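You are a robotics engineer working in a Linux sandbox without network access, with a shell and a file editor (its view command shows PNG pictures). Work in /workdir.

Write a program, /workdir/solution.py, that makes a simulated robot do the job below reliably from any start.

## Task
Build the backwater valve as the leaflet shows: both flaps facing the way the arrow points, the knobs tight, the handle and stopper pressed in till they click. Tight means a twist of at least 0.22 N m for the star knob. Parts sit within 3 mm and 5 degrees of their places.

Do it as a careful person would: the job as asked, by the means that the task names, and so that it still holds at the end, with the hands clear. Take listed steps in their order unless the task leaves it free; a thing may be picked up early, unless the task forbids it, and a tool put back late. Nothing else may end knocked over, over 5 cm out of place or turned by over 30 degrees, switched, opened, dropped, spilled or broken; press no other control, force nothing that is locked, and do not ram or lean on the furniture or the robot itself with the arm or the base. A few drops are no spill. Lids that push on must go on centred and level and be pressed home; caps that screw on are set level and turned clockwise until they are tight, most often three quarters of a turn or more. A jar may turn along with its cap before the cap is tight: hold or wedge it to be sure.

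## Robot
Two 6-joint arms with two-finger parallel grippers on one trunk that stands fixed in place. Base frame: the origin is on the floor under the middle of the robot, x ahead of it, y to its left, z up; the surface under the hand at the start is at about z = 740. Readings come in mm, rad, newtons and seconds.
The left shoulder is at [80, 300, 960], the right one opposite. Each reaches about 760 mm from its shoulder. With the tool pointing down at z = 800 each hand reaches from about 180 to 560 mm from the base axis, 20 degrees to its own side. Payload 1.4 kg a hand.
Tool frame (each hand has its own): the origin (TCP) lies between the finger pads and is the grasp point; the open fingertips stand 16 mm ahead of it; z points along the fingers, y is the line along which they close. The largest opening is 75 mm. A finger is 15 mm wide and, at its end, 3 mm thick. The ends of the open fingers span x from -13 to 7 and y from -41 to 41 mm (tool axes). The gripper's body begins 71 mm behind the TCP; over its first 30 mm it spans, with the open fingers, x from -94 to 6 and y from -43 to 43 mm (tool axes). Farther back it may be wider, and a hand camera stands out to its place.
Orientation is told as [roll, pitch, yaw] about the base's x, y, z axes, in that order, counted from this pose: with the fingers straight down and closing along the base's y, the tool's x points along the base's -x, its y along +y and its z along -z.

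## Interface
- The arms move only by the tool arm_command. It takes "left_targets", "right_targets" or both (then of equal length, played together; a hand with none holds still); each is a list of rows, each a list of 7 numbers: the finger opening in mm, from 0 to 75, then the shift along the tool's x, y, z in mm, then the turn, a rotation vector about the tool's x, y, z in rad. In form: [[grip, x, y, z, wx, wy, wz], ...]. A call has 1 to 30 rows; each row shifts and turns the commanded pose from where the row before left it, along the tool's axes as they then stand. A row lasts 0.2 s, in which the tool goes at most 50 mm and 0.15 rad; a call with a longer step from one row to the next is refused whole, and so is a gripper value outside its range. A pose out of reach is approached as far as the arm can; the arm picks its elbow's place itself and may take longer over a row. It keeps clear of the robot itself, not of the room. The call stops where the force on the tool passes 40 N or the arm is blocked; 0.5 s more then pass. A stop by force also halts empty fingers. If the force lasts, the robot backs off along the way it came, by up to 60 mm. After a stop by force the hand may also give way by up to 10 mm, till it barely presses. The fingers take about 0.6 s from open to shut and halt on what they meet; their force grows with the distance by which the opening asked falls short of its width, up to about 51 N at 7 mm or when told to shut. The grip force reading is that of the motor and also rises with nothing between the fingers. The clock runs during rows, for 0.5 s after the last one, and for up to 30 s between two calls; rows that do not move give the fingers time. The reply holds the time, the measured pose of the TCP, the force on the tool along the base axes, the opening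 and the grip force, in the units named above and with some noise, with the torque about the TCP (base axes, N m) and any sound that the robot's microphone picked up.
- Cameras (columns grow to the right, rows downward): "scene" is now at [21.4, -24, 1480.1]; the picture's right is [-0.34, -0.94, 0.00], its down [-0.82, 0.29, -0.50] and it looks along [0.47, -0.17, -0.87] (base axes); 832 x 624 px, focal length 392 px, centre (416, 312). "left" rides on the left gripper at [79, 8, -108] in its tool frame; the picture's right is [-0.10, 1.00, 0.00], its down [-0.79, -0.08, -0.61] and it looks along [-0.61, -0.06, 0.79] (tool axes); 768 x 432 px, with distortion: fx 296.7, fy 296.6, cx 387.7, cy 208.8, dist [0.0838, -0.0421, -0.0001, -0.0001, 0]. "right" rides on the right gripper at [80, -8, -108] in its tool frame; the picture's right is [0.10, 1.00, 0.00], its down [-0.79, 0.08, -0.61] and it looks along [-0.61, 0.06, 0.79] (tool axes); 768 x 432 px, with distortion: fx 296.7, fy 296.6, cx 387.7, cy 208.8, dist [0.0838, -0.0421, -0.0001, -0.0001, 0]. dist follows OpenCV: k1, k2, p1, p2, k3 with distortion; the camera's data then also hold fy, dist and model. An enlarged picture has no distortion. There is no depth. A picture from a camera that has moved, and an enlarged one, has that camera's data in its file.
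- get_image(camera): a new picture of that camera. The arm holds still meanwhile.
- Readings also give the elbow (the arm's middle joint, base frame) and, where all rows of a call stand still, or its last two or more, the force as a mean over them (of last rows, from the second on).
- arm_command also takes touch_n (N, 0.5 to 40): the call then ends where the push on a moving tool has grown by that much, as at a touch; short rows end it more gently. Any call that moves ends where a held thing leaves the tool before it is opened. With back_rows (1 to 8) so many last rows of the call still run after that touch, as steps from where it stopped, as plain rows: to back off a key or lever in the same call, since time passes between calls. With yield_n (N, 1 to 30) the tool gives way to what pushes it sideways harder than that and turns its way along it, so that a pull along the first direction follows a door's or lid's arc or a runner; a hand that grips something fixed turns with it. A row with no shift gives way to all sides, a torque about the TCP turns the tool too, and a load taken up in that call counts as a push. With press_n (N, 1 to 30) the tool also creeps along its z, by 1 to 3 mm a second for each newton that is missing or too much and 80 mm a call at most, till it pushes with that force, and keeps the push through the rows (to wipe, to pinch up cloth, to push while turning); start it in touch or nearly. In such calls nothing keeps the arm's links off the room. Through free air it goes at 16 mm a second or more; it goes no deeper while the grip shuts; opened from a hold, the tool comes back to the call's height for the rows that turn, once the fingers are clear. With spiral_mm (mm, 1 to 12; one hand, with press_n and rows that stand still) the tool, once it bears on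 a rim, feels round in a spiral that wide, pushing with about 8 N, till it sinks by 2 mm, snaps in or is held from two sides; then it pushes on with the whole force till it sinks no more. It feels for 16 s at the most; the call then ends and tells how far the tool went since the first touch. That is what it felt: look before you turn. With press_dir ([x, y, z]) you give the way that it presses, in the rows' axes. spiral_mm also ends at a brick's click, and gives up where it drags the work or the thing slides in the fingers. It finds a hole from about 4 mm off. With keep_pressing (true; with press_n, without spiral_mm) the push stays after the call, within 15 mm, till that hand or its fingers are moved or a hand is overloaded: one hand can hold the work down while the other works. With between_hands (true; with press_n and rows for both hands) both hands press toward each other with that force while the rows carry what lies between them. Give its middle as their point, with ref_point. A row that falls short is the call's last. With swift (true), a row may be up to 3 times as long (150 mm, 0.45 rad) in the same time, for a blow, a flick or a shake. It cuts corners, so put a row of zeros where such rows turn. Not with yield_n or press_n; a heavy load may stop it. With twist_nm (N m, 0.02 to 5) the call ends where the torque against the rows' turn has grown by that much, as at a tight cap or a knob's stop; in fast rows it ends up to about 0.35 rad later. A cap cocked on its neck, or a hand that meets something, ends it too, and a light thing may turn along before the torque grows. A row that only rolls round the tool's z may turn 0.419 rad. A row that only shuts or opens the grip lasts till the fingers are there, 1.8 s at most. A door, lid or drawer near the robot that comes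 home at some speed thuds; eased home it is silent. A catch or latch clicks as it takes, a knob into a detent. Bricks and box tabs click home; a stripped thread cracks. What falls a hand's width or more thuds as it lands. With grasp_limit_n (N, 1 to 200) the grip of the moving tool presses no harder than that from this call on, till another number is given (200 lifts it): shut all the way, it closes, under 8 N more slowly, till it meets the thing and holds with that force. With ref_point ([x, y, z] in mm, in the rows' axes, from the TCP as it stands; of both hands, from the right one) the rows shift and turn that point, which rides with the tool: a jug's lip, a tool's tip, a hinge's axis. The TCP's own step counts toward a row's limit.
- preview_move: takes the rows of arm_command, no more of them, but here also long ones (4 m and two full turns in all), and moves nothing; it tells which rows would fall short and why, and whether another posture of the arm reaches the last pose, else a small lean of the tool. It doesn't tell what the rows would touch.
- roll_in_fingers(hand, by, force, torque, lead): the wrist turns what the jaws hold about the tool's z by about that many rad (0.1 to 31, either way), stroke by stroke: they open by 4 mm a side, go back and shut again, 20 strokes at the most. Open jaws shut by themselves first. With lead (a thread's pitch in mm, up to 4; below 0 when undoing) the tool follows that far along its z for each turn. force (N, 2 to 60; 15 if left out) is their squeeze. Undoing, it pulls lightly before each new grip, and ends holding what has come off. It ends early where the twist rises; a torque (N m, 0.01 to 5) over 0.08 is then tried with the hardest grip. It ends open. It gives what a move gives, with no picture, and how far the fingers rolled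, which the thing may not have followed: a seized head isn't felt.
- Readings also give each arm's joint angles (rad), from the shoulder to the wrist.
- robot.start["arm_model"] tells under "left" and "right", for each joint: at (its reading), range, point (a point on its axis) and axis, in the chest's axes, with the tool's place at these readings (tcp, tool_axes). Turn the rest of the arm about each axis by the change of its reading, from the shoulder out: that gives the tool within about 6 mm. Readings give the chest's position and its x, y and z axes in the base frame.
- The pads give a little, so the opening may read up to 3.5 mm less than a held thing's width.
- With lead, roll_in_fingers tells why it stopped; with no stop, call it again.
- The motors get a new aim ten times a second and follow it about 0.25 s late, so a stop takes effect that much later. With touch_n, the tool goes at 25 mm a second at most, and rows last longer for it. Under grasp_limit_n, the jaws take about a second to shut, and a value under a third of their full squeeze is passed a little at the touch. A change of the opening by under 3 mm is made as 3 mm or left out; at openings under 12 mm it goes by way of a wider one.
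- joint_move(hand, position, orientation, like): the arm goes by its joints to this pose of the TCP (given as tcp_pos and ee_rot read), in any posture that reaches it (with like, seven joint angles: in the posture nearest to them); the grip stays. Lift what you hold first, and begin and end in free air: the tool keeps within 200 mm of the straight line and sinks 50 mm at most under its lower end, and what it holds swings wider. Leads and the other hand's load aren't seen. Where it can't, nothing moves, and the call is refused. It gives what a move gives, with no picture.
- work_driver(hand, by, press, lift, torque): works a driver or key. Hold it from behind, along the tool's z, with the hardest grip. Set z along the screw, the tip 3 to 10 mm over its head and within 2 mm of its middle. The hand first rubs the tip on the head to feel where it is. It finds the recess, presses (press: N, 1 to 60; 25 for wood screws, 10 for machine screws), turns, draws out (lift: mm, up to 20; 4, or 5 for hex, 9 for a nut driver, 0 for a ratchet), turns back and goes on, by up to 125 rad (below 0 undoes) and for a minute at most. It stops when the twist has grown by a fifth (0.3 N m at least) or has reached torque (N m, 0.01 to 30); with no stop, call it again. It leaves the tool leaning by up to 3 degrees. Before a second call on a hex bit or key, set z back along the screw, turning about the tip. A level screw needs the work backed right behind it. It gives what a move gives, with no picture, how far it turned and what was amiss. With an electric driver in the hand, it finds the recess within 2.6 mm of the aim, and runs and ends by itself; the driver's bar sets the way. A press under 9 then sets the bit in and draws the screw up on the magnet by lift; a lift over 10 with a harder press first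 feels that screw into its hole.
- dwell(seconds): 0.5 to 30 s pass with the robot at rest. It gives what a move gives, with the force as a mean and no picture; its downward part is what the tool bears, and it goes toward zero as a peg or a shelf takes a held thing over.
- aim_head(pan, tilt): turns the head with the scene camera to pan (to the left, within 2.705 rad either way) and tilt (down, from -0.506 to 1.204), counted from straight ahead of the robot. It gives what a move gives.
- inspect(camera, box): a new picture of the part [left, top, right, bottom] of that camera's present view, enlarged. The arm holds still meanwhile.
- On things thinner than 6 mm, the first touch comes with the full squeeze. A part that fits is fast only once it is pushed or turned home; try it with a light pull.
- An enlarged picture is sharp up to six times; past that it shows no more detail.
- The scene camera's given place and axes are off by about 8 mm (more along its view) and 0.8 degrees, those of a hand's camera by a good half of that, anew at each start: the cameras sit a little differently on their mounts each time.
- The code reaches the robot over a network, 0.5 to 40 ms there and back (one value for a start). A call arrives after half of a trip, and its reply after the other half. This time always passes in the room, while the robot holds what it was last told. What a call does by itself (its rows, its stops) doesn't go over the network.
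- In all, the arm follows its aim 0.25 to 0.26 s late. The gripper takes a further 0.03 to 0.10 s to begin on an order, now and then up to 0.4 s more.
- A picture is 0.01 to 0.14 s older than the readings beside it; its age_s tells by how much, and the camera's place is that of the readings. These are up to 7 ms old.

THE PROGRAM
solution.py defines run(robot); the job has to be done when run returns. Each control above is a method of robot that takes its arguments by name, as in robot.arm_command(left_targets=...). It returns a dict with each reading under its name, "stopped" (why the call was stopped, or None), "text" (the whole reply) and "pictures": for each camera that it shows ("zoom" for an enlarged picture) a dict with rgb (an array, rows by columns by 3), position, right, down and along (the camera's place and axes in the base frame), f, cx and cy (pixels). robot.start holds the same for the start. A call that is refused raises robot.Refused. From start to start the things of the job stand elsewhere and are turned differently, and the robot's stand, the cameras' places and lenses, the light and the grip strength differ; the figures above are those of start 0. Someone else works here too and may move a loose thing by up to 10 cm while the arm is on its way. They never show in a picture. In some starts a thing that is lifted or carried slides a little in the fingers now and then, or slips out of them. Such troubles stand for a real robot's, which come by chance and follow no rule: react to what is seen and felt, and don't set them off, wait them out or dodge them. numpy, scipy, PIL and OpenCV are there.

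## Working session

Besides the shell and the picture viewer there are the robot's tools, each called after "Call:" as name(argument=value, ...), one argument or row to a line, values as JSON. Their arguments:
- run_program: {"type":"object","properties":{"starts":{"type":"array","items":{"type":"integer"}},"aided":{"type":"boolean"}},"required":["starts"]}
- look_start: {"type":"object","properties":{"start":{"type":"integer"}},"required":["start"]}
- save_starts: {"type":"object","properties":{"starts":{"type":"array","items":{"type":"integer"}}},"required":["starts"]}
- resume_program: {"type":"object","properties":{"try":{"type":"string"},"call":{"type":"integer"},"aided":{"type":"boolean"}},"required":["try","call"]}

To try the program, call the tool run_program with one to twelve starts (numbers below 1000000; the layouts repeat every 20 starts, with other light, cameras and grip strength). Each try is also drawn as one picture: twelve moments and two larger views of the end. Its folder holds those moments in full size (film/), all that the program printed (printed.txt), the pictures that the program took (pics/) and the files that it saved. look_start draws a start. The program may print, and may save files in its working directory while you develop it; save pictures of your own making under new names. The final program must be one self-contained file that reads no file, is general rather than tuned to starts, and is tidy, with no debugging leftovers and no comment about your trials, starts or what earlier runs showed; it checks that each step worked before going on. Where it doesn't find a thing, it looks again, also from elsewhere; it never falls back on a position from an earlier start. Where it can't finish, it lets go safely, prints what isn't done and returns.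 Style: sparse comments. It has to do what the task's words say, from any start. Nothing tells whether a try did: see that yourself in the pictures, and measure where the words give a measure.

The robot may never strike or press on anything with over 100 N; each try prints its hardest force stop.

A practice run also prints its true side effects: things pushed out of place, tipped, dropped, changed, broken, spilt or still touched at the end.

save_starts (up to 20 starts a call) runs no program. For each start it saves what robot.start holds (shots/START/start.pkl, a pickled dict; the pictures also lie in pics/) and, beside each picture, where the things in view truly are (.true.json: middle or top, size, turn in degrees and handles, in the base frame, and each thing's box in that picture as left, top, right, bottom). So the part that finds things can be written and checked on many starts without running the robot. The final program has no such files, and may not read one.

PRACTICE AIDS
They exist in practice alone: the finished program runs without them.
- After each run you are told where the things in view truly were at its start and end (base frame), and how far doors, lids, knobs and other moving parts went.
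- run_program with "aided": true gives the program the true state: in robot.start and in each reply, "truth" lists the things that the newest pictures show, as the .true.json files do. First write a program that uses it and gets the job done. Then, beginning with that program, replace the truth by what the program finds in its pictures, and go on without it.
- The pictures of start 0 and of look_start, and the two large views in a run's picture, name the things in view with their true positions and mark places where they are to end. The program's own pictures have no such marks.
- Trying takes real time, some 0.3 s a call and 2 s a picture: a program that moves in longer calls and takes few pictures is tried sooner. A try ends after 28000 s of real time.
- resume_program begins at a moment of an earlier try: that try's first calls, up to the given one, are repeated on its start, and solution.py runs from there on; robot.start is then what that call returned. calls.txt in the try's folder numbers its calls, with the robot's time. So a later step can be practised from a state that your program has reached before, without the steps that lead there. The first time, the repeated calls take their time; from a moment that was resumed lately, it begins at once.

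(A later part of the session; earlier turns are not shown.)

```bash
cd /workdir; cat src/plan.py
```

```text
# ---------------------------------------------------------------- grips and how to chain them

Grip = collections.namedtuple("Grip", "T width opening cost")
Kind = collections.namedtuple("Kind", "grips lift middle spare spin", defaults=(10, 0))
EXTRA_LEG = 2.0
ROOM, SCANT_ROOM = 2.0, -1.2  # the shapes are drawn generously, so a thing in a tight spot is still tried for
MEETING_ROOM = ((300, -200, 980), (520, 200, 1150))


def pinch(tip, R, width, cost=0.0, spare=14.0):
    """The grip that has the fingertips at this point of a thing."""
    return Grip(pose(vec(*tip) - 14 * R[:, 2], R), width, min(OPEN, width + spare), cost)


def tip_drop(lean):
    return 2 * math.cos(lean) + 6.5 * abs(math.sin(lean))


def angles(first, last, step):
    return np.radians(np.arange(first, last + 0.1, step))


def gate_grips():
    for yaw, lean in itertools.product((0, math.pi), angles(-90, 90, 7.5)):
        for depth, cost in ((7, 0.0), (1, 0.5))[:1 + (abs(lean) > 1)]:
            tip = rz(yaw) @ vec(depth * math.sin(lean), 0, 118.5 + tip_drop(lean))
            yield pinch(tip, tool_axes(yaw, lean), 44, cost)
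    for yaw, lean in itertools.product((-math.pi / 2, math.pi / 2), angles(-60, 75, 15)):
        yield pinch(rz(yaw) @ vec(10 * math.sin(lean), 0, 111.5 + tip_drop(lean)), tool_axes(yaw, lean), 14)
    for y, z, off, flip in itertools.product((-41, 41), (22, 97), angles(-45, 45, 7.5), (0, math.pi)):
        inward = math.atan2(-math.copysign(1, y), math.copysign(1, z - 60))
        yield pinch((0, y, z), tool_axes(math.pi / 2, inward + off) @ rz(flip), 6, 0.4, 20)


def gasket_grips():
    for lean, flip, side in itertools.product(angles(0, 82.5, 7.5), (0, math.pi), (-1, 1)):
        z, flat, edge_on = tip_drop(lean) - 5.5, lean > 0.8, 0.85 < lean < 1
        for y in (-40, -20, 0, 20, 40):
            yield pinch((96 * side, y, z), tool_axes(math.pi / 2 + flip, lean), 28, (y / 50) ** 2 + flat + edge_on, 12)
        for x in () if flat else (-30, 0, 30):
            yield pinch((x, 77 * side, z), tool_axes(flip, lean), 26, (x / 50) ** 2, 12)


def lid_grips():
    for lean, flip, y in itertools.product(angles(-15, 52.5, 7.5), (0, math.pi), (-20, 0)):
        tip = vec(BAR, 0, 12 + tip_drop(lean)) + rz(flip) @ vec(0, y + 14 * math.sin(lean), 0)
        yield pinch(tip, tool_axes(math.pi / 2 + flip, lean), 14, abs(y) / 30, 20)
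    for lean, yaw in itertools.product(angles(0, 45, 15), angles(0, 345, 15)):
        swivel = 6 * math.cos(yaw) ** 4
        yield pinch((TEST, 0, 10.5 + tip_drop(lean)), tool_axes(yaw, lean), 36, 3.0 + swivel)
        yield pinch((LOCK, 0, 10.5 + tip_drop(lean)), tool_axes(yaw, lean), 23, 3.5 + swivel)


def grips_from_below(depth, width):
    """For a round part that has landed on its head."""
    for lean, yaw in itertools.product(angles(0, 45, 15), angles(0, 330, 30)):
        yield pinch((0, 0, depth - tip_drop(lean)), rx(math.pi) @ tool_axes(yaw, lean), width, 1.5)


def knob_grips():
    for lean, yaw in itertools.product(angles(-15, 52.5, 7.5), angles(0, 354, 6)):
        across = LOBE_AT * np.sin(np.arange(5) * FIFTH - yaw)
        tip = rz(yaw) @ vec(4 * math.sin(lean) - 4 * math.cos(lean), (across.max() + across.min()) / 2, 6 + tip_drop(lean))
        askew = abs(wrap(yaw - math.pi / 2, FIFTH / 2)) > 0.05
        yield pinch(tip, tool_axes(yaw, lean), np.ptp(across) + 2 * LOBE, 0.3 * askew + 0.2 * abs(lean))
    yield from grips_from_below(9.0, 18)


def handle_grips():
    for lean, flip in itertools.product(angles(-180, 172.5, 7.5), (0, math.pi)):
        R = tool_axes(math.pi / 2 + flip, lean)
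        for depth in (7, 3, 0):
            yield pinch(vec(0, 0, 48.5) + R @ vec(1, 0, depth), R, 56, (7 - depth) / 8, 12)
        for z in (15, 9):
            yield pinch(vec(0, 0, z) + R @ vec(1, 0, 5), R, 11, 2.5 - z / 10)
        R = rx(math.pi / 2) @ tool_axes(flip, lean)
        for x in (-21, 21):
            yield pinch(vec(x, 0, 48.5) + R @ vec(1, 0, 4), R, 16.5, 1.2)


def stopper_grips():
    for lean, yaw in itertools.product(angles(-15, 52.5, 7.5), angles(0, 345, 15)):
        yield pinch((0, 0, 18 + tip_drop(lean)), tool_axes(yaw, lean), 26, spare=18)
    yield from grips_from_below(8.0, 24)


@functools.lru_cache(None)
def kind_of(shape):
    """How a shape is handled: its grips, the lift that frees it, its middle, the spare opening, and how it may spin in a grip."""
    kind = {GATE: Kind(gate_grips, 50, 62 * UP), GASKET: Kind(gasket_grips, 25, 0 * UP), LID: Kind(lid_grips, 25, 5 * UP),
            KNOB: Kind(knob_grips, 30, 15 * UP, 17, 0.12), HANDLE: Kind(handle_grips, 35, 40 * UP), STOPPER: Kind(stopper_grips, 35, 16 * UP)}[shape]

    def free(grip):
        openings = (grip.opening, grip.width + 7)[:1 + (shape is HANDLE)]
        return all(shape.clearance(apply(grip.T, hand_shape("left", round(opening)).cloud)) > 1.2 + 2 * k for k, opening in enumerate(openings))

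    return kind._replace(grips=list(filter(free, kind.grips())))


def backed(T, by=BACK_OFF, up=1.0):
    """Tool poses drawn back along the fingers, and up."""
    way = up * UP - T[..., :3, 2]
    return shifted(T, way * by / np.linalg.norm(way, axis=-1, keepdims=True))


def lift_off(arm, thing, T, way, obstacles):
    """The shift that lifts a gripped thing, and the room for it: straight up, or else the way the hand came."""
    for shift in kind_of(thing.shape).lift * np.array([UP, way])[:1 + (way[2] > 0.6 and thing.shape is not GATE)]:
        room = min(arm.room_at(shifted(T, share * shift), obstacles, 50) for share in (0.5, 1))
        if room > 2:
            break
    return shift, room


def strain(margin):
    return np.where(margin > 0.035, 1.5 * np.clip(1 - margin / 0.35, 0, 1) ** 3, np.inf)


class Planner:
    """Finds the holds that take a thing to a goal: one, or more by way of the bench or from hand to hand.

    A hold is a number that stands for an arm and a grip. A goal is a cost and the poses that the thing passes through."""

    def __init__(self, cell, thing, goals):
        self.cell, self.thing, self.goals, self.kind = cell, thing, goals, kind_of(thing.shape)
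        self.holder = next((arm for arm in cell.arms if arm.held is thing), None)
        self.grips = list(self.kind.grips)
        if self.holder:
            self.grips.append(self.holder.hold._replace(T=inv(self.holder.grasp)))
        self.G = np.array([g.T for g in self.grips])
        self.slack = 0.045 * (np.arange(len(self.G)) == len(self.kind.grips))  # a hold that is had already is not given up lightly
        self.obstacles = cell.obstacles(without=[thing])
        self.cost = np.tile([g.cost for g in self.grips], 2)
        self.put = np.array([cost + self.strains(np.array(poses)).max(0) for cost, poses in goals])
        self.places = [thing.T]
        self.rest = self.resting(self.places)
        for arm, grip in thing.missed:
            alike = np.abs(self.G[:, :3, :3] - grip.T[:3, :3]).max((1, 2)) < 0.2
            self.rest[0] += 3 * np.outer([other is arm for other in cell.arms], alike).ravel()
        self.swap, self.checked = None, {}

    def hold(self, h):
        return self.cell.arms[h // len(self.grips)], self.grips[h % len(self.grips)]

    def strains(self, poses, change=lambda T: T, slack=0.0):
        parts = (change(some[:, None] @ self.G) for some in batches(poses, 100))
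        return np.block([[strain(arm.margins(T) + slack + self.slack) for arm in self.cell.arms] for T in parts])

    def resting(self, places):
        poses = np.array(places)
        corners = np.concatenate(hand_shape("left", OPEN).corners)
        lowest = np.array([(poses[:, 2] @ G @ np.c_[corners, np.ones(len(corners))].T).min(1) for G in self.G]).T
        cost = np.maximum.reduce([self.strains(poses), np.minimum(self.strains(poses, backed, 0.02) / 2, 1.0),
                                  self.strains(poses, lambda T: shifted(T, self.kind.lift * UP), 0.03) / 2])
        return np.where(np.tile(lowest, 2) > TABLE + 2, cost, np.inf)

    def add_bench(self):
        self.places += self.cell.free_places(self.thing)
        self.rest = np.r_[self.rest[:1], self.resting(self.places)[1:]]

    def add_air(self):
        rng, n = np.random.default_rng(1), len(self.grips)
        self.air = np.array([pose(p - R @ self.kind.middle, R) for p, R in
                             zip(rng.uniform(*MEETING_ROOM, (5000, 3)), Rotation.random(5000, rng).as_matrix())])
        twist = self.air[:, 2, :3] @ np.cross(self.G[:, :3, 1], self.kind.middle - self.G[:, :3, 3]).T / 60
        self.aloft = np.maximum(self.strains(self.air), self.strains(self.air, lambda T: backed(T, 60, 0))) + np.tile(twist ** 2, 2)
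        like = np.exp(-8 * self.aloft)
        pairs = -np.log(like[:, :n].T @ like[:, n:] + 1e-300) / 8
        self.swap = np.full((2 * n, 2 * n), np.inf)
        self.swap[:n, n:] = np.where(pairs < 20, np.maximum(pairs, 0), np.inf)
        self.swap[n:, :n] = self.swap[:n, n:].T

    # ---- checks, made only for the steps that a chain would use

    def room_to_take(self, h, P, least):
        arm, grip = self.hold(h)
        T = P @ grip.T
        room = arm.room_at(T, self.obstacles, grip.opening)
        if room > least:
            way, out = arm.way_out(T, self.obstacles + [(self.thing.shape, P)], grip.opening)
            room = min(room, out, lift_off(arm, self.thing, T, way, self.obstacles)[1])
        return room

    def room_to_put(self, h, k):
        arm, grip = self.hold(h)
        tools = [P @ grip.T for P in self.goals[k][1]]
        return min(arm.room_at(T, self.obstacles, grip.width + self.kind.spare - 2) for T in tools + [backed(tools[-1], 40)])

    def room_between(self, a, b):
        (giver, g), (taker, t) = self.hold(a), self.hold(b)
        pairs = [(g.T, g.width, backed(t.T, d, 0), t.opening) for d in (0, 30)]
        pairs += [(backed(g.T, d, 0), g.width + 8, t.T, t.width) for d in (0, 30)]
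        room = 60.0
        for A, wide_a, B, wide_b in pairs:
            if room > 4:
                room = min(room, giver.shape(wide_a).clearance(apply(inv(A) @ B, taker.shape(wide_b).cloud), within=15))
        return min(room, *(self.thing.shape.clearance(apply(backed(x.T, d, 0), taker.shape(x.opening).cloud)) + 3
                           for x in (g, t) for d in (15, 35))) if room > 4 else room

    def meeting(self, a, b):
        (giver, g), (taker, t) = self.hold(a), self.hold(b)
        cost = self.aloft[:, a] + self.aloft[:, b]
        for k in np.argsort(cost)[:12]:
            P = self.air[k]
            load = apply(inv(g.T), self.thing.shape.cloud)
            if np.isfinite(cost[k]) and giver.room_at(P @ g.T, self.obstacles, g.opening, load) > 30:
                links = giver.bodies(giver.joints_for(P @ g.T)[0])[1:]
                if min(taker.room_at(backed(P @ t.T, d, 0), self.obstacles + links, t.opening) for d in (0, 60)) > 20:
                    return P

    def passes(self, step):
        """Checks a step; one that fails is struck out, and one with little room costs more."""
        if step not in self.checked:
            what, h, k = step
            table, at = {"place": (self.rest, (k, h)), "put": (self.put, (k, h)), "pass": (self.swap, (h, k))}[what]
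            least = SCANT_ROOM if (what, k) == ("place", 0) else ROOM
            room = (self.room_to_take(h, self.places[k], least) if what == "place" else
                    self.room_to_put(h, k) if what == "put" else self.room_between(h, k) - 2)
            self.checked[step] = self.meeting(h, k) if what == "pass" and room > least else room
            extra = np.inf if room <= least or self.checked[step] is None else np.interp(room, (SCANT_ROOM, 1, ROOM, 5), (16, 4, 0.3, 0))
            table[at] += extra
            return extra == 0
        return True

    # ---- search

    def first_cost(self):
        """What the best hold on the thing costs where it is."""
        while True:
            h = int(np.argmin(self.rest[0] + self.cost))
            if np.isinf(self.rest[0, h]) or self.passes(("place", h, 0)):
                return self.rest[0, h] + self.cost[h]

    def chain(self):
        direct = self.put.min(0)
        value, by_bench, by_air = self.cost + direct, np.full(len(direct), np.inf), np.full(len(direct), np.inf)
        for _ in range(3 if len(self.places) > 1 or self.swap is not None else 0):
            if len(self.places) > 1:
                onward = (self.rest[1:] + value).min(1)
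                by_bench = (self.rest[1:] + onward[:, None]).min(0) + EXTRA_LEG
            if self.swap is not None:
                by_air = (self.swap + value).min(1) + 1.5 * EXTRA_LEG
            value = self.cost + np.minimum.reduce([direct, by_bench, by_air])
        if self.holder:
            h = (self.cell.arms.index(self.holder) + 1) * len(self.grips) - 1
            total, steps = value[h], []
        else:
            h = int(np.argmin(self.rest[0] + value))
            total, steps = self.rest[0, h] + value[h], [("place", h, 0)]
        while np.isfinite(total) and len(steps) < 12:
            way = np.argmin([direct[h], by_bench[h], by_air[h]])
            if way == 0:
                return total, steps + [("put", h, int(np.argmin(self.put[:, h])))]
            if way == 1:
                k = 1 + int(np.argmin(self.rest[1:, h] + onward))
                after = int(np.argmin(self.rest[k] + value))
                steps += [("place", h, k), ("place", after, k)]
            else:
                after = int(np.argmin(self.swap[h] + value))
                steps.append(("pass", h, after))
            h = after
        return np.inf, None

    def best(self):
        for _ in range(2500):
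            total, steps = self.chain()
            if steps is None or all([self.passes(step) for step in steps]):
                return total, steps
        return np.inf, None

    def solve(self, direct=False):
        """Steps: ("take", arm, grip), ("lay", pose), ("pass", pose, arm, grip) and at last ("put", goal's poses)."""
        total, steps = self.best()
        for widen, bound in ((self.add_bench, 1.5 * EXTRA_LEG), (self.add_air, 4 * EXTRA_LEG)):
            if total > bound and not direct:
                widen()
                total, steps = self.best()
        if steps is None:
            raise Trouble(f"no way found to bring the {self.thing.name} to its place")
        self.total, holding, plan = total, bool(self.holder), []
        for step in steps:
            what, h, k = step
            if what == "place":
                plan.append(("lay", self.places[k]) if holding else ("take", *self.hold(h)))
                holding = not holding
            else:
                plan.append(("put", self.goals[k][1]) if what == "put" else ("pass", self.checked[step], *self.hold(k)))
        return plan
```

```bash
cd /workdir; cat src/sur.py; cat tmp/ev.sh tmp/lg.sh
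```

```text
# ---------------------------------------------------------------- finding things

NEEDED = [name for name in SORTS if name not in ("leaflet", "block")]


def padded(view, mm):
    """The view with what stands in its way made larger."""
    view = copy.copy(view)
    view.blocks = {name: (shape, T, grow + mm) for name, (shape, T, grow) in view.blocks.items()}
    return view


def right_way_round(sort, fit, view):
    """The fit, or the same turned end for end, whichever shows the sort's marks better."""
    if sort.marks is None:
        return fit
    axis = UP if tilt_of(fit.T) < 0.1 and sort is GATE_SORT else fit.T[:3, 2]
    fits = [fit_edges(sort.shape, turned(fit.T, rot(a * axis), fit.T[:3, 3]), [view], AT_REST, 5, spacing=3) for a in (0, math.pi)]
    return max(fits, key=lambda f: f.support + fit_edges(sort.marks, f.T, [view], [0.5] * 3 + [0.003] * 3, 3, spacing=3).support)


def brightness(shape, T, view):
    W = apply(T, shape.cloud)
    u, v = view.project(W[view.sees(W)]).astype(int).T
    return np.median(view.rgb[v, u].max(1)) if len(u) else 64


def coloured(sort, T, view, share):
    return sort.colour == "other" or view.share(sort.shape, T, sort.colour)[1] > share


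class Bench(Cell):
    def __init__(self, robot):
        super().__init__(robot)
        self.body = self.top = self.unseen = None

    def missing(self, names=SORTS):
        return [name for name in names if name not in self.things]

    def margin(self, P):
        """How far points lie inside the bench's edge."""
        if self.top is None:
            return np.full(np.shape(P)[:-1], np.inf)
        T, half = self.top
        return (half - np.abs(apply(inv(T), P)[..., :2])).min(-1)

    def guesses(self, sort, view):
        """Fits of the sort to the patches of its colour that nothing known explains, the best first."""
        seen = view.whole(padded(view, 3).floor(sort.level)[1])
        level, size = apply(sort.rests[0][0], sum(sort.shape.bounds) / 2)[2], np.ptp(sort.shape.bounds, axis=0).max() / 2
        fits = []
        for pixels in patches(view.colour(sort.colour) & seen & view.whole(self.margin(view.floor(level)[0]) > 15)):
            W = view.on_plane(pixels, level)
            centre, extent = (W.min(0) + W.max(0)) / 2, np.ptp(W, axis=0).max() / 2
            if 0.15 < len(pixels) / view.pixels(centre, 1.0) ** 2 / sort.area < 6 and np.linalg.norm(centre[:2]) < 1300:
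                radius = min(abs(extent - size) + 0.5 * size + 5, 220)
                fits += sweep(sort.shape, sort.rests, view, seen, centre, radius, 4)[:1 + (sort is GATE_SORT)]
        return sorted((fit for fit in fits if fit.support > 0.3), key=lambda fit: -fit.support)

    def racked(self):
        return [self.things[name] for name in GATES if self.stands(name, 10)]

    def stands(self, name, level):
        return name in self.things and abs(self.things[name].T[2, 3] - TABLE - level) < 5 and tilt_of(self.things[name].T) < 0.1

    def beside(self, sort, view):
        """Steel mirrors the bench and may show no colour of its own, so the rack's other slot is always worth a look."""
        places = [gate.T @ pose((x, 0, 0)) for gate in self.racked() for x in (-70, 70) if sort is GATE_SORT]
        fits = [fit_edges(GATE, T, [view], AT_REST, 5, spacing=3) for T in places]
        return sorted((fit for fit in fits if fit.count > 30), key=lambda fit: -fit.support)

    def confirm(self, name, sort, camera, guess):
        """Takes a close look at a guess; returns the thing if it is there."""
        thing = Thing(name, sort.shape, guess.T)
        view = camera.look(thing.corners(), 25)
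        fits = sweep(sort.shape, sort.rests, view, view.whole(view.floor(TABLE)[1]), thing.middle(), 22)
        fits.append(fit_edges(sort.shape, guess.T, [view], AT_REST, 12, thing.middle(), spacing=3))
        fit = right_way_round(sort, max(fits, key=lambda f: f.support), view)
        thing.T, thing.view, points = fit.T, view if sort is GATE_SORT else None, apply(fit.T, sort.shape.cloud)
        clash = any(t.shape.clearance(apply(inv(t.T), points)) < -3 for t in self.things.values() if t.shape not in (RACK, REST))
        if fit.support > sort.support and fit.count > 40 and view.sees(points).mean() > 0.3 and coloured(sort, fit.T, view, 0.5) and not clash:
            return thing

    def review(self, view, names):
        """Forgets the things that should show in this view and don't."""
        for thing in [self.things[name] for name in names if name in self.things]:
            rest = view.without(thing.name)
            if padded(rest, 3).share(thing.shape, thing.T, "other")[0] > 0.6:
                fit = find_edges(thing.shape, thing.T, [rest], [4, 4, 1, 0.005, 0.005, 0.04], spacing=3)
                if fit.support < 0.4 or not coloured(SORTS[thing.name], fit.T, rest, 0.45):
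                    del self.things[thing.name]

    def scan(self, camera, doubted=()):
        """Looks for whatever is missing with this camera, from where it is."""
        view, barren = camera.look(), []
        self.review(view, doubted)
        new_gate = self.missing(GATES)
        for name in self.missing():
            view.blocks, sort = self.blocks(camera.name), SORTS[name]
            for guess in [] if any(sort is s for s in barren) else self.beside(sort, view) + self.guesses(sort, view)[:3]:
                thing = self.confirm(name, sort, camera, guess)
                if thing:
                    self.things[name] = thing
                    break
            else:
                barren.append(sort)
        if new_gate and all(name in self.things and self.things[name].view for name in GATES):
            self.tell_gates_apart()
        self.add_stands()
        view.blocks = self.blocks(camera.name)
        self.unseen = self.unseen[~padded(view, 12).sees(self.unseen) | ~view.inside(view.project(self.unseen), 20)]
        for thing in self.things.values():
            self.unseen = self.unseen[thing.shape.distance(apply(inv(thing.T), self.unseen)) > 15]

    def tell_gates_apart(self):
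        """Judges each gate again, with the other known to stand in the way; the lighter one is the steel one."""
        gates, found = [self.things[name] for name in GATES], []
        for gate, other in (gates, gates[::-1]):
            view = gate.view.without(*GATES)
            view.blocks[other.name] = (GATE, other.T, 0.5)
            T = right_way_round(GATE_SORT, Fit(gate.T), view).T
            found.append((brightness(GATE, T, view), T, gate.view))
        for gate, (_, T, view) in zip(gates, sorted(found, key=lambda f: -f[0])):
            gate.T, gate.view = T, view

    def add_stands(self):
        """The rack and the gasket's rest are known by what stands in them."""
        gates = self.racked()
        if len(gates) == 2:
            self.things["rack"] = Thing("rack", RACK, pose((*(gates[0].T + gates[1].T)[:2, 3] / 2, TABLE), rz(yaw_of(gates[0].T))))
        if self.stands("gasket", 16):
            self.things["rest"] = Thing("rest", REST, shifted(self.things["gasket"].T, -16 * UP))

    def forget_views(self):
        T, half = self.top
        cells = apply(T, [(x, y, 12) for x, y in itertools.product(*(np.arange(25 - h, h - 20, 25) for h in half))])
        self.unseen = cells[np.min([np.linalg.norm((cells - arm.kin.base)[:, :2], axis=1) for arm in self.arms], 0) < 780]

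    def uncover(self):
        """Swings an arm, high up, out of the head's way to what it has not seen; tells whether that was worth it."""
        def gain(arm, q):
            view = self.head.sight()
            view.blocks.update(arm.blocks(q))
            return padded(view, 12).sees(self.unseen).sum()

        options = [(arm, arm.folded(outward, forward)) for arm in self.arms for outward in (-0.1, 0.4, 0.9, 1.4, 1.9) for forward in (0, 0.7)]
        arm, q = max(options, key=lambda option: gain(*option))
        if gain(arm, q) < 8:
            return False
        arm.travel(q, 50)
        self.scan(self.head)
        return True

    def peer(self):
        """Looks with a hand's camera where no camera has seen the bench yet; tells whether there was such a view."""
        options = []
        for target in self.rng.permutation(self.unseen)[:10]:
            for arm in (arm for arm in self.arms if not arm.held):
                for q in itertools.islice(self.viewpoints(arm, target, (260, 420), (0.6, 1), self.obstacles(arm), 55, 600), 4):
                    view = arm.sight(arm.place(q) @ arm.mount)
                    view.blocks[arm.name] = (arm.shape(camera=False), arm.place(q), 1.5)
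                    near = np.linalg.norm(self.unseen - view.T[:3, 3], axis=1) < 520
                    options.append(((padded(view, 12).sees(self.unseen) & view.inside(view.project(self.unseen), 30) & near).sum(), arm, q))
        gain, arm, q = max(options, key=lambda option: option[0], default=(0, None, None))
        if gain:
            arm.travel(q, 50)
            self.scan(arm)
        return gain > 0

    def search(self, names, by_hand=True):
        for look, tries in ((self.uncover, 3), (self.peer, 8 * by_hand)):
            for _ in range(tries):
                if not self.missing(names) or not look():
                    break
        self.park()

    def park(self):
        for arm in self.arms:
            arm.retire()

    def free_places(self, thing):
        """Poses in which the thing may be laid down on the bench, within reach."""
        (T, half), obstacles, found = self.top, self.obstacles(without=[thing]), []
        for u in self.rng.uniform(-1, 1, (4000 * (thing.shape not in (GATE, GASKET)), 3)):
            P = pose(apply(T, (*(u[:2] * half), -TABLE)), rz(math.pi * u[2])) @ SORTS[thing.name].rests[0][0]
            if min(math.dist(P[:2, 3], arm.kin.base[:2]) for arm in self.arms) < 620 and len(found) < 500:
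                points = apply(P, thing.shape.cloud)
                if self.margin(points).min() > 25 and all(shape.clearance(apply(inv(O), points)) > 18 for shape, O in obstacles):
                    found.append(P)
        if thing.shape is GASKET and "rest" in self.things:
            found += [self.things["rest"].T @ pose(16 * UP, rz(a)) for a in (0, math.pi)]
        return found

    # ---- the first looks

    def stow(self):
        for arm in self.arms:
            T = arm.place()
            tilt = rot(0.3 * np.cross(unit((T[:3, 3] - arm.kin.base) * (1, 1, 0)), UP))
            arm.glide(shifted(turned(T, tilt, T[:3, 3]), 130 * UP), 120)
            arm.travel(arm.folded(-arm.q[0] * arm.kin.sign))
            arm.retire()

    def find_body(self):
        """Finds the bolted body, and corrects the head's camera so that the body is level at its height."""
        pan, tilt = self.head.home
        for outward, (more_pan, more_tilt) in itertools.product((1.2, 1.9, 0.2), ((0, 0), (0.6, -0.1), (-0.6, -0.1))):
            for arm in self.arms:
                if abs(arm.q[0] - arm.folded(outward)[0]) > 0.1:
                    arm.travel(arm.folded(outward))
            self.head.turn(pan + more_pan, tilt + more_tilt)
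            wide = self.head.look()
            for guess in self.guesses(BODY_SORT, wide)[:2]:
                view = self.head.look(apply(guess.T, np.concatenate(BODY.corners)), 25)
                fit = right_way_round(BODY_SORT, find_edges(BODY, guess.T, [view], [8, 8, 10, 0.015, 0.015, 0.03]), view)
                fit = fit_edges(BODY, fit.T, [view], [30, 30, 30, 0.03, 0.03, 0.1], 8, spacing=3)
                if fit.support > BODY_SORT.support and fit.count > 200:
                    level = turned(np.eye(4), rot(np.cross(fit.T[:3, 2], UP)), view.T[:3, 3])
                    level[2, 3] += FLANGE - (level @ fit.T)[2, 3]
                    self.head.fix, wide.T = inv(self.head.given) @ level @ view.T, level @ wide.T
                    body = Thing("body", BODY, pose((level @ fit.T)[:3, 3], rz(yaw_of(level @ fit.T))))
                    self.measure_bench(wide, body)
                    self.body = self.things["body"] = body
                    return
        raise Trouble("the valve body was not found")

    def measure_bench(self, view, body):
        pieces = [view.on_plane(pixels, TABLE)[:, :2] for pixels in patches(view.colour("wood") & view.whole(view.floor(TABLE)[1]), 7)]
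        pieces = [P for P in pieces if len(P) > 300 and np.linalg.norm(P - body.T[:2, 3], axis=1).min() < 520]
        if not pieces:
            raise Trouble("the bench was not made out")
        middle, size, turn = cv2.minAreaRect(np.concatenate(pieces).astype(np.float32))
        self.top = pose((*middle, TABLE), rz(rad(turn))), vec(*size) / 2

    def survey(self):
        if self.body is None:
            self.stow()
            self.find_body()
        self.forget_views()
        self.scan(self.head)
        self.search(SORTS, by_hand=False)
        for arm in self.arms:
            if len(arm.sightings) < 4:
                self.calibrate(arm)
            arm.retire()
        self.search(SORTS)
        if self.missing(NEEDED):
            raise Trouble("not found: " + ", ".join(self.missing(NEEDED)))

    # ---- getting the arms right

    def viewpoints(self, arm, target, distances, slopes, obstacles, room=55.0, tries=4000):
        """Postures from which the hand's camera looks down on the target, at these distances (mm) and slopes."""
        heading = math.atan2(*(target - arm.kin.base)[1::-1])
        for u in self.rng.uniform(-1, 1, (tries, 6)):
            R = tool_axes(heading + 1.7 * u[0], 0.45 + 0.9 * u[1], u[2])
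            ray = unit(arm.mount[:3, :3] @ vec(0.45 * u[3], -0.34 + 0.12 * u[4], 1))
            if slopes[0] < -(R @ ray)[2] < slopes[1]:
                q, margin = arm.joints_for(pose(target - R @ (arm.mount[:3, 3] + ray * np.interp(u[5], (-1, 1), distances)), R))
                if margin > 0.12 and arm.room(q, obstacles) > room:
                    yield q

    def near_views(self, arm, target, nearest, slope, obstacles, room, count):
        """So many viewpoints: from close by, and from farther off if there are too few of those."""
        found = []
        for k in range(3):
            distances = (nearest + 150 * k, nearest + 150 * (k + 1))
            found += itertools.islice(self.viewpoints(arm, target, distances, (slope * 0.75 ** k, 1), obstacles, room), count - len(found))
            if len(found) > count / 2:
                break
        return found

    def body_views(self, arm, count):
        """Postures, as different as can be, from which the hand's camera sees the body."""
        found = self.near_views(arm, apply(self.body.T, (0, 0, -30)), 265, 0.45, self.obstacles(arm), 55, 80)
        chosen = [min(found, key=lambda q: abs(q[4]) + abs(q[5]))] if found else []
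        while len(chosen) < min(count, len(found)):
            chosen.append(max(found, key=lambda q: min(np.linalg.norm((q - c) * vec(1, 1.5, 1.5, 1, 1, 0.6)) for c in chosen)))
        tour = chosen[:1]
        for _ in chosen[1:]:
            tour.append(min((q for q in chosen if not any(q is t for t in tour)), key=lambda q: np.abs(q - tour[-1]).max()))
        return tour

    def sight_body(self, arm, view, doubt):
        """Corrects the arm's errors by how the body shows in its view."""
        view, T = view.without("body"), self.body.T
        loose = doubt * vec(1, 1, 1, 0.004, 0.004, 0.004)
        fit = find_edges(BODY, T, [view], loose, arm.place()[:3, 3], 5)
        if fit.support > 0.4 and fit.count > 100:
            fit = fit_edges(BODY, fit.T, [view], 3 * loose, 5, arm.place()[:3, 3], spacing=4)
            arm.learn(T, fit)

    def sight_fingers(self, arm, view):
        """Corrects the camera's place on the hand by how the open fingers show; tells whether they did."""
        view = view.without(*view.blocks)
        view.T = arm.mount
        fit = find_edges(finger_outline(), np.eye(4), [view], [4, 4, 4, 0.002, 0.002, 0.002], spacing=3)
        if fit.support > 0.7:
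            arm.mount = arm.mount_prior = shifted(arm.mount, TIPS - apply(fit.T, TIPS))
            arm.mount_sizes[:3] = 0.5
        return fit.support > 0.7

    def calibrate(self, arm):
        fingers = False
        for q in self.body_views(arm, 8):
            arm.travel(q, 50)
            fingers = fingers or self.sight_fingers(arm, arm.look(apply(arm.place(), finger_outline().corners[0]), 6))
            known = len(arm.sightings)
            view = arm.look(self.body.corners(), 40 if known < 2 else 10)
            self.sight_body(arm, view, 12 if known < 1 else 7 if known < 3 else 4)
        if len(arm.sightings) < 4:
            raise Trouble(f"the {arm.name} hand's camera does not make out the body")
#!/bin/bash
# ev.sh run [from to] [extra pattern]
awk -v a=${2:-0} -v b=${3:-99999} '$1>=a && $1<=b' /workdir/runs/$1/log.txt | grep -E "PLAN|TROUBLE|STEP|STOPPED|TEXT${4:+|$4}" | grep -v "as much as was asked" | sed -E 's/ +/ /g; s/ Tq \[[^]]*\]//; s/stopped in row [0-9]+ \([a-z]+ hand\): //; s/; the commanded pose.*//; s/ -> None//; s/ cpu [0-9.]+//' | cut -c1-${W:-190}
#!/bin/bash
# lg.sh run from to [width]
awk -v a=$2 -v b=$3 '$1>=a && $1<=b' /workdir/runs/$1/log.txt | sed -E 's/ +/ /g; s/ Tq \[[^]]*\]//; s/stopped in row [0-9]+ \([a-z]+ hand\): //; s/; the commanded pose.*//; s/ -> None//' | cut -c1-${4:-170}
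```

```bash
cd /workdir; tmp/lg.sh 029_start0 270 292 260
```

```text
 270 509s R fingers 26.30 | at [-2.3 6.9 39.5] lag [4.4 0.1 3.7] open 26.9 F [ 1. -0. -0.] 
 270 509s leave right
 271 511s R glide <-2.2,-9.5,86.7 y-90 t142> | at [-2.1 -7. 87.9] lag [ 2.3 -0. 1.4] open 26.9 F [-0. 0. 0.] 
 273 520s L travel [ 1.2 -0.3 1.7 1.2 0. 0. ] | at [-882.1 -314.5 194.8] lag [2.5 0.7 0. ] open 64.1 F [-0. 0. 0.] 
 274 523s R travel [-1.2 -0.3 1.7 1.2 0. 0. ] | at [ 189.7 -305.3 182.8] lag [-0.3 -0.9 -1.8] open 26.9 F [ 0. 0. -0.] 
 274 523s examine lid <0.0,0.0,3.0 y0 t0> [1.5 1.5 6. 0.02 0.02 0.01]
 275 523s ~ examine LID sup 0.80 n 1458 moved [ 0.7 -0.8 0. -0.1 -0. 0.2]
 275 523s `examine -> True 
 275 523s === CHECKPOINT lid done real 606s cpu 94s pics 100 rss 299 MB
 275 523s === STEP knob 1
 275 523s locate knob 1 <-97.0,77.0,15.0 y0 t0> [1.5 1.5 6. 0.01 0.01 0.3 ]
 275 523s scan scene (leaflet knob 1 knob 2 knob 3 knob 4 handle stopper block)
 276 523s review . (leaflet knob 1 knob 2 knob 3 knob 4 handle stopper block)
 276 523s ~ review LEAFLET sup 0.62 n 145 moved [-5.9 5.2 0.4 -0.2 0.3 1.6]
 276 523s ~ review KNOB sup 0.89 n 29 moved [-0.1 0.3 -0. 0. -0. -0.1]
 276 523s ~ review KNOB sup 0.87 n 30 moved [-0.1 0.3 -0. -0. -0. -0. ]
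 276 523s ~ review KNOB sup 0.91 n 30 moved [-0.1 0.1 -0. -0. 0. 0.2]
 276 523s ~ review HANDLE sup 0.81 n 40 moved [-0.2 -0.7 0. 0. -0. -0.2]
 276 523s ~ review STOPPER sup 0.76 n 40 moved [-0.3 1.1 -0.1 -0. -0. -0. ]
 276 523s ~ review BLOCK sup 0.73 n 67 moved [ 0. -0.1 -0. -0. -0. 0.3]
 276 523s search (lid gasket steel gate black gate knob 1 knob 2 knob 3 knob 4)
 276 523s `locate -> knob 1 
 276 523s put knob 1 ((0.00 (<-97.0,77.0,40.0 y0 t0> <-97.0,77.0,24.0 y0 t0> <-97.0,77.0,18.0 y0 t0> <-97.0,77.0,11.0 y0 t0> <-97.0,77.0,11.0 y-9 t0> <-97.0,77.0,11.0 y-18 t0> <-97.0,77.0,11.0 y-27 t0> <-97.0,77.0,11.0 y-36 t0>)) (0.70 (<-97.0,77.0,40.0 y0 t0>
 276 523s PLAN knob 1 0.6 cpu 3.4: (take right w37([0,-1,12] 38)) put <-97.0,77.0,18.0 y0 t0>
 276 523s take knob 1 right w37([0,-1,12] 38)
 276 523s grab knob 1 right w37([0,-1,12] 38)
 277 530s R fingers 51.33 | at [ 189.8 -305.2 182.8] lag [-0.2 -1. -1.8] open 51.8 F [ 0. -1. -0.] 
 279 539s STOPPED the force on the tool passed its limit at 52 N (the readings are from after the stop)
 279 539s TROUBLE in travel : the right arm was stopped on its way: the force on the tool passed its limit at 52 N (the readings are from after the stop)
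 279 539s TROUBLE in grab : the right arm was stopped on its way: the force on the tool passed its limit at 52 N (the readings are from after the stop)
 279 539s TROUBLE in take : the right arm was stopped on its way: the force on the tool passed its limit at 52 N (the readings are from after the stop)
 279 539s TROUBLE in put : the right arm was stopped on its way: the force on the tool passed its limit at 52 N (the readings are from after the stop)
 279 539s recover
 279 539s clear_off left
 279 539s clear_off right
 280 540s STOPPED the force on the tool passed its limit at 40 N (the readings are from after the stop)
 280 540s R glide <-58.6,177.1,-15.6 y-22 t135> 40 -> the force on the tool passed its limit at 40 N (the reading | at [-61.8 168.4 -39.1] lag [0. 0. 0.] open 51.8 F [ 3. -1. -1.] 
 281 542s STOPPED the force on the tool passed its limit at 40 N (the readings are from after the stop)
 281 542s R glide <-50.2,163.8,-17.4 y-25 t136> 40 -> the force on the tool passed its limit at 40 N (the reading | at [-57. 172.3 -25.9] lag [0. 0. 0.] open 51.8 F [ 3. 0. -1.] 
 282 544s STOPPED the force on the tool passed its limit at 40 N (the readings are from after the stop)
 282 544s R glide <-44.8,167.3,-4.7 y-24 t133> 40 -> the force on the tool passed its limit at 40 N (the reading | at [-52.2 168.8 -16.1] lag [0. 0. 0.] open 51.8 F [-3. 1. -3.] 
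 283 545s R glide <-39.3,163.7,4.8 y-23 t130> 40 | at [-39. 160.7 6.5] lag [ 2.2 -1.2 9. ] open 51.8 F [-3. 1. -0.] 
 284 546s R glide <-26.2,155.6,27.4 y-21 t131> 40 | at [-28.1 148.8 23.8] lag [-0.6 0.6 3.8] open 51.8 F [-10. 3. -4.] 
 286 554s R travel [-1.2 -0.3 1.7 1.2 0. 0. ] | at [ 187.8 -306.2 188.9] lag [-1.3 1.1 4.3] open 51.8 F [ 0. 0. -1.] 
 286 554s clear_off left
 286 554s clear_off right
 286 554s locate knob 1 <-97.0,77.0,15.0 y0 t0> [1.5 1.5 6. 0.01 0.01 0.3 ]
 286 554s scan scene (leaflet knob 1 knob 2 knob 3 knob 4 handle stopper block)
 287 554s review . (leaflet knob 1 knob 2 knob 3 knob 4 handle stopper block)
 287 554s ~ review LEAFLET sup 0.63 n 144 moved [-6.1 5.3 0.3 -0.2 0.3 1.5]
 287 554s ~ review KNOB sup 0.88 n 29 moved [-0.1 0.3 -0. 0. -0. -0.1]
 287 554s ~ review KNOB sup 0.87 n 30 moved [-0.1 0.3 -0. -0. -0. -0. ]
 287 554s ~ review KNOB sup 0.90 n 30 moved [-0.1 0.1 -0. -0. 0. 0.2]
 287 554s ~ review HANDLE sup 0.81 n 40 moved [-0.2 -0.7 0. 0. -0. -0.2]
 287 554s ~ review STOPPER sup 0.76 n 40 moved [-0.3 1.1 -0.1 -0. -0. -0. ]
 287 554s ~ review BLOCK sup 0.74 n 66 moved [-0. -0.1 -0. -0. -0. 0.2]
 287 554s search (lid gasket steel gate black gate knob 1 knob 2 knob 3 knob 4)
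 287 554s `locate -> knob 1 
 287 554s put knob 1 ((0.00 (<-97.0,77.0,40.0 y0 t0> <-97.0,77.0,24.0 y0 t0> <-97.0,77.0,18.0 y0 t0> <-97.0,77.0,11.0 y0 t0> <-97.0,77.0,11.0 y-9 t0> <-97.0,77.0,11.0 y-18 t0> <-97.0,77.0,11.0 y-27 t0> <-97.0,77.0,11.0 y-36 t0>)) (0.70 (<-97.0,77.0,40.0 y0 t0>
 287 554s PLAN knob 1 0.7 cpu 2.9: (take right w38([0,0,12] 45)) put <-97.0,77.0,18.0 y96 t0>
 287 554s take knob 1 right w38([0,0,12] 45)
 287 554s grab knob 1 right w38([0,0,12] 45)
 288 559s R fingers 51.77 | at [ 187.8 -306.2 189. ] lag [0. 0. 0.1] open 51.8 F [ 0. 0. -0.] 
 290 568s R travel <-110.1,166.1,-79.4 y-150 t135> | at [-107.1 165.2 -82. ] lag [-0.8 -3.1 -2.7] open 51.8 F [ 3. 1. -0.] 
 291 568s ~ spot KNOB sup 0.85 n 159 moved [ 3.1 -0.9 3.4 0. -0.3 -0.4]
 291 568s spot right knob 1 (8 8 2.50 0.01 0.01 0.10) -> <-66.4,167.6,-146.5 y23 t0> 
 292 570s R glide <-89.2,165.2,-104.4 y-151 t135> 60 touch_n=14 | at [ -86.1 164.1 -107.1] lag [-1. -3.1 -2.7] open 51.8 F [ 3. 1. -0.] 
```

```bash
cd /workdir; ls runs/029_start0 | head -20; ls runs/029_start0 | grep state; sed -n 275,284p runs/029_start0/calls.txt | cut -c1-2500; cat src/dev.py | head -120
```

```text
calls.txt
film
film.png
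log.txt
n0008_find_body_BODY.pkl
n0008_way_BODY.pkl
n0010_way_LEAFLET.pkl
n0011_way_LID.pkl
n0012_way_GASKET.pkl
n0013_way_GATE.pkl
n0014_way_GATE.pkl
n0015_way_KNOB.pkl
n0016_way_KNOB.pkl
n0017_way_KNOB.pkl
n0018_way_HANDLE.pkl
n0019_way_STOPPER.pkl
n0020_way_BLOCK.pkl
n0020_way_GATE.pkl
n0025_sight_fingers_shape.pkl
n0026_sight_body_BODY.pkl
state_1030.pkl
state_122.pkl
state_183.pkl
state_219.pkl
state_275.pkl
state_452.pkl
state_609.pkl
state_65.pkl
state_762.pkl
state_927.pkl
state_983.pkl
275 523.4 s inspect
276 524.0 s get_image
277 529.9 s arm_command
278 537.4 s arm_command
279 538.9 s arm_command
280 540.4 s arm_command
281 541.9 s arm_command
282 543.5 s arm_command
283 544.9 s arm_command
284 546.4 s arm_command


# ================================================================ DEV ONLY
import pickle, os, sys, time, traceback, resource
np.set_printoptions(precision=2, suppress=True, linewidth=220)
DEV = dict(calls=0, depth=0, t0=time.time(), cpu=time.process_time(), sim=0, cell=None, truth={}, text='', file=None, pics=0)
def log(*a):
    if DEV['file'] is None: DEV['file'] = open('log.txt', 'a')
    print(f"{DEV['calls']:4d} {DEV['sim']:5.0f}s", '  ' * DEV['depth'] + ' '.join(str(x) for x in a), file=DEV['file'], flush=True)
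def fmt(x): return np.r_[x[:3], np.degrees(x[3:])]
def name_of(o): return next((n for n, v in globals().items() if v is o), 'shape')
def local(T):
    c = DEV['cell']
    return T if c is None or c.body is None else inv(c.body.T) @ T
def brief(o):
    if isinstance(o, (Thing, Camera)): return o.name
    if isinstance(o, np.ndarray) and o.shape == (4, 4):
        T = local(o); return f"<{T[0,3]:.1f},{T[1,3]:.1f},{T[2,3]:.1f} y{deg(yaw_of(T)):.0f} t{deg(tilt_of(T)):.0f}>"
    if isinstance(o, np.ndarray): return str(o.round(2)) if o.size < 8 else '[..]'
    if type(o).__name__ == 'Grip': return f"w{o.width:.0f}({np.round(apply(o.T,(0,0,14))).astype(int).tolist()} {deg(math.acos(max(-1, min(1, -o.T[2,2])))):.0f})".replace(', ', ',')
    if type(o).__name__ == 'Sort': return name_of(o.shape)
    if isinstance(o, Fit): return f"fit{o.support:.2f}/{o.count}"
    if isinstance(o, (float, np.floating)): return f'{o:.2f}'
    if isinstance(o, (list, tuple)): return '(' + ' '.join(map(brief, o[:8])) + ')'
    if isinstance(o, (str, int, bool, np.bool_, np.integer)) or o is None: return str(o)[:90]
    return '.'
def overlay(name, view, items, sp=4):
    im = view.rgb.copy()
    for k, (s, T) in enumerate(items):
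        if s.lines:
            for u, v in view.edges_of(s, T, sp)[1]: im[int(round(v)), int(round(u))] = [(0, 255, 0), (0, 255, 255), (255, 0, 255)][k % 3]
    cv2.imwrite(f"{name}.jpg", im[..., ::-1], [cv2.IMWRITE_JPEG_QUALITY, 90])
class Pk(pickle.Pickler):
    def persistent_id(s, o):
        if o is s.robot: return 'robot'
        if isinstance(o, (Shape, type)) or type(o).__name__ == 'Sort':
            for n, v in globals().items():
                if v is o: return n
class Un(pickle.Unpickler):
    def persistent_load(s, n): return s.robot if n == 'robot' else globals()[n]
def dump(path, o):
    with open(path, 'wb') as f:
        p = Pk(f); p.robot = DEV['cell'].robot; p.dump(o)
def checkpoint(tag):
    dump(f"state_{DEV['calls']}.pkl", DEV['cell']); log(f"=== CHECKPOINT {tag} real {time.time() - DEV['t0']:.0f}s cpu {time.process_time() - DEV['cpu']:.0f}s pics {DEV['pics']} rss {resource.getrusage(resource.RUSAGE_SELF).ru_maxrss // 1024} MB")
def restore(robot, path):
    u = Un(open(path, 'rb')); u.robot = robot; DEV['cell'] = u.load(); DEV['calls'] = int(path.split('_')[-1][:-4])
    return DEV['cell']
def noted(path):
    u = Un(open(path, 'rb')); u.robot = None; d = u.load(); v = d['view']; rgb = cv2.imdecode(v.rgb, 1)
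    d['view'] = View(dict(rgb=rgb, f=v.f, cx=v.c[0] + .5, cy=v.c[1] + .5), v.T); d['view'].blocks = v.blocks; d['view'].free = d['view'].free & (rgb.max(2) > 0)
    return d
def note(tag, view, shape, fit, **kw):
    overlay(f"o{DEV['calls']:04d}_{tag}", view, [(shape, fit.T)])
    v = copy.copy(view); v.tone = v.free = None; v.maps = {}; v.rgb = cv2.imencode('.png', view.rgb)[1]
    dump(f"n{DEV['calls']:04d}_{tag}.pkl", dict(view=v, shape=shape, fit=fit, **kw))
def traced(cls, name, after=None, quiet=False):
    if cls is None or not hasattr(cls, name): return
    inner = getattr(cls, name)
    def outer(self, *a, **kw):
        head = f"{getattr(self, 'name', '')[:1].upper()} {name} {' '.join(map(brief, a))} {' '.join(k + '=' + brief(v) for k, v in kw.items())}".strip()
        if not quiet: log(head)
        DEV['depth'] += 1; t = time.process_time()
        try: r = inner(self, *a, **kw)
        except Trouble as e:
            log('TROUBLE in', name, ':', e); raise
        finally: DEV['depth'] -= 1
        t = time.process_time() - t
        if quiet or r is not None or after: log(head if quiet else '`' + name, '->', brief(r), after(self, r, *a) if after else '', f'cpu {t:.1f}' if t > 1.5 else '')
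        return r
    setattr(cls, name, outer)
def status(arm, *_):
    return f"| at {apply(local(arm.place()), (0, 0, 0)).round(1)} lag {(arm.read[:3, 3] - arm.aim[:3, 3]).round(1)} open {arm.opening} F {arm.force.round(0)} Tq {arm.torque}"
_call = Cell.call
def dev_call(self, tool, **kw):
    DEV['calls'] += 1; DEV['cell'] = self; DEV['pics'] += tool in ('inspect', 'get_image')
    robot = self.robot
    class Spy:
        Refused = robot.Refused
        def __getattr__(s, n):
            def f(**k):
                r = getattr(robot, n)(**k); DEV['sim'] = r.get('time_s', DEV['sim']); DEV['text'] = r['text']
                t = r.get('truth') or []
                if t: DEV['truth'] = t.get('things', []) if isinstance(t, dict) else t
                if r.get('stopped'): log('   STOPPED', r['stopped'][:200])
                for line in r['text'].split('\n'):
                    if any(w in line.lower() for w in ('heard', 'out of reach', 'fell short', 'left the')): log('   TEXT', line[:200])
                return r
            return f
    self.robot = Spy()
    try: return _call(self, tool, **kw)
    finally: self.robot = robot
Cell.call = dev_call
_find_edges = find_edges
def find_edges(shape, T, views, loose, centre=None, *a, **kw):
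    fit = _find_edges(shape, T, views, loose, centre, *a, **kw)
    if DEV['cell'] is not None:
        tag = sys._getframe(1).f_code.co_name
        log(f"~ {tag} {name_of(shape)} sup {fit.support:.2f} n {fit.count} moved", fmt(twist_between(T, fit.T, fit.centre)).round(1))
        note(tag + '_' + name_of(shape), views[0], shape, fit, prior=T, loose=loose)
    return fit
_round = right_way_round
def right_way_round(sort, fit, view):
    f = _round(sort, fit, view)
    log(f"~ way {name_of(sort.shape)} sup {f.support:.2f} n {f.count} share", np.round(view.share(sort.shape, f.T, sort.colour), 2), brief(f.T))
    note('way_' + name_of(sort.shape), view, sort.shape, f)
    return f
def true_check(c):
    for t in c.things.values():
        if t.name in SORTS: log('  thing', t.name, brief(t.T), t.middle().round(1), f'yaw {deg(yaw_of(t.T)):.1f}', getattr(t, 'tone', ''))
    log('  body', c.body.T[:3, 3].round(1), f'{deg(yaw_of(c.body.T)):.2f}')
for n in ('travel', 'glide', 'settle', 'fingers'): traced(Arm, n, status, True)
for n in ('guesses',): traced(Bench, n, None, True)
for n in ('confirm', 'scan', 'uncover', 'peer', 'search', 'stow', 'find_body', 'review'): traced(Bench, n)
traced(Bench, 'calibrate', lambda c, r, arm: f"errors {np.degrees(arm.errors[:6]).round(1)} {arm.errors[18:21].round(1)} n {len(arm.sightings)}")
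traced(Bench, 'survey', lambda c, r: (true_check(c), checkpoint('survey')) and '')
for n in ('grab', 'take', 'lay', 'hand_over', 'line_up', 'put', 'leave', 'clear_off', 'post_watcher', 'locate', 'examine', 'screw', 'press', 'work_in', 'lower', 'start_thread', 'set_down', 'hold_in_place', 'recover', 'give_up', 'fetch', 'look_on_lid', 'fit_strokes', 'check_swing'): traced(globals().get('Job'), n)
traced(globals().get('Job'), 'spot', None, True)
def true_at(c, thing):
    """Truth against the believed middle, corrected by the survey's offset (aided runs only)."""
```

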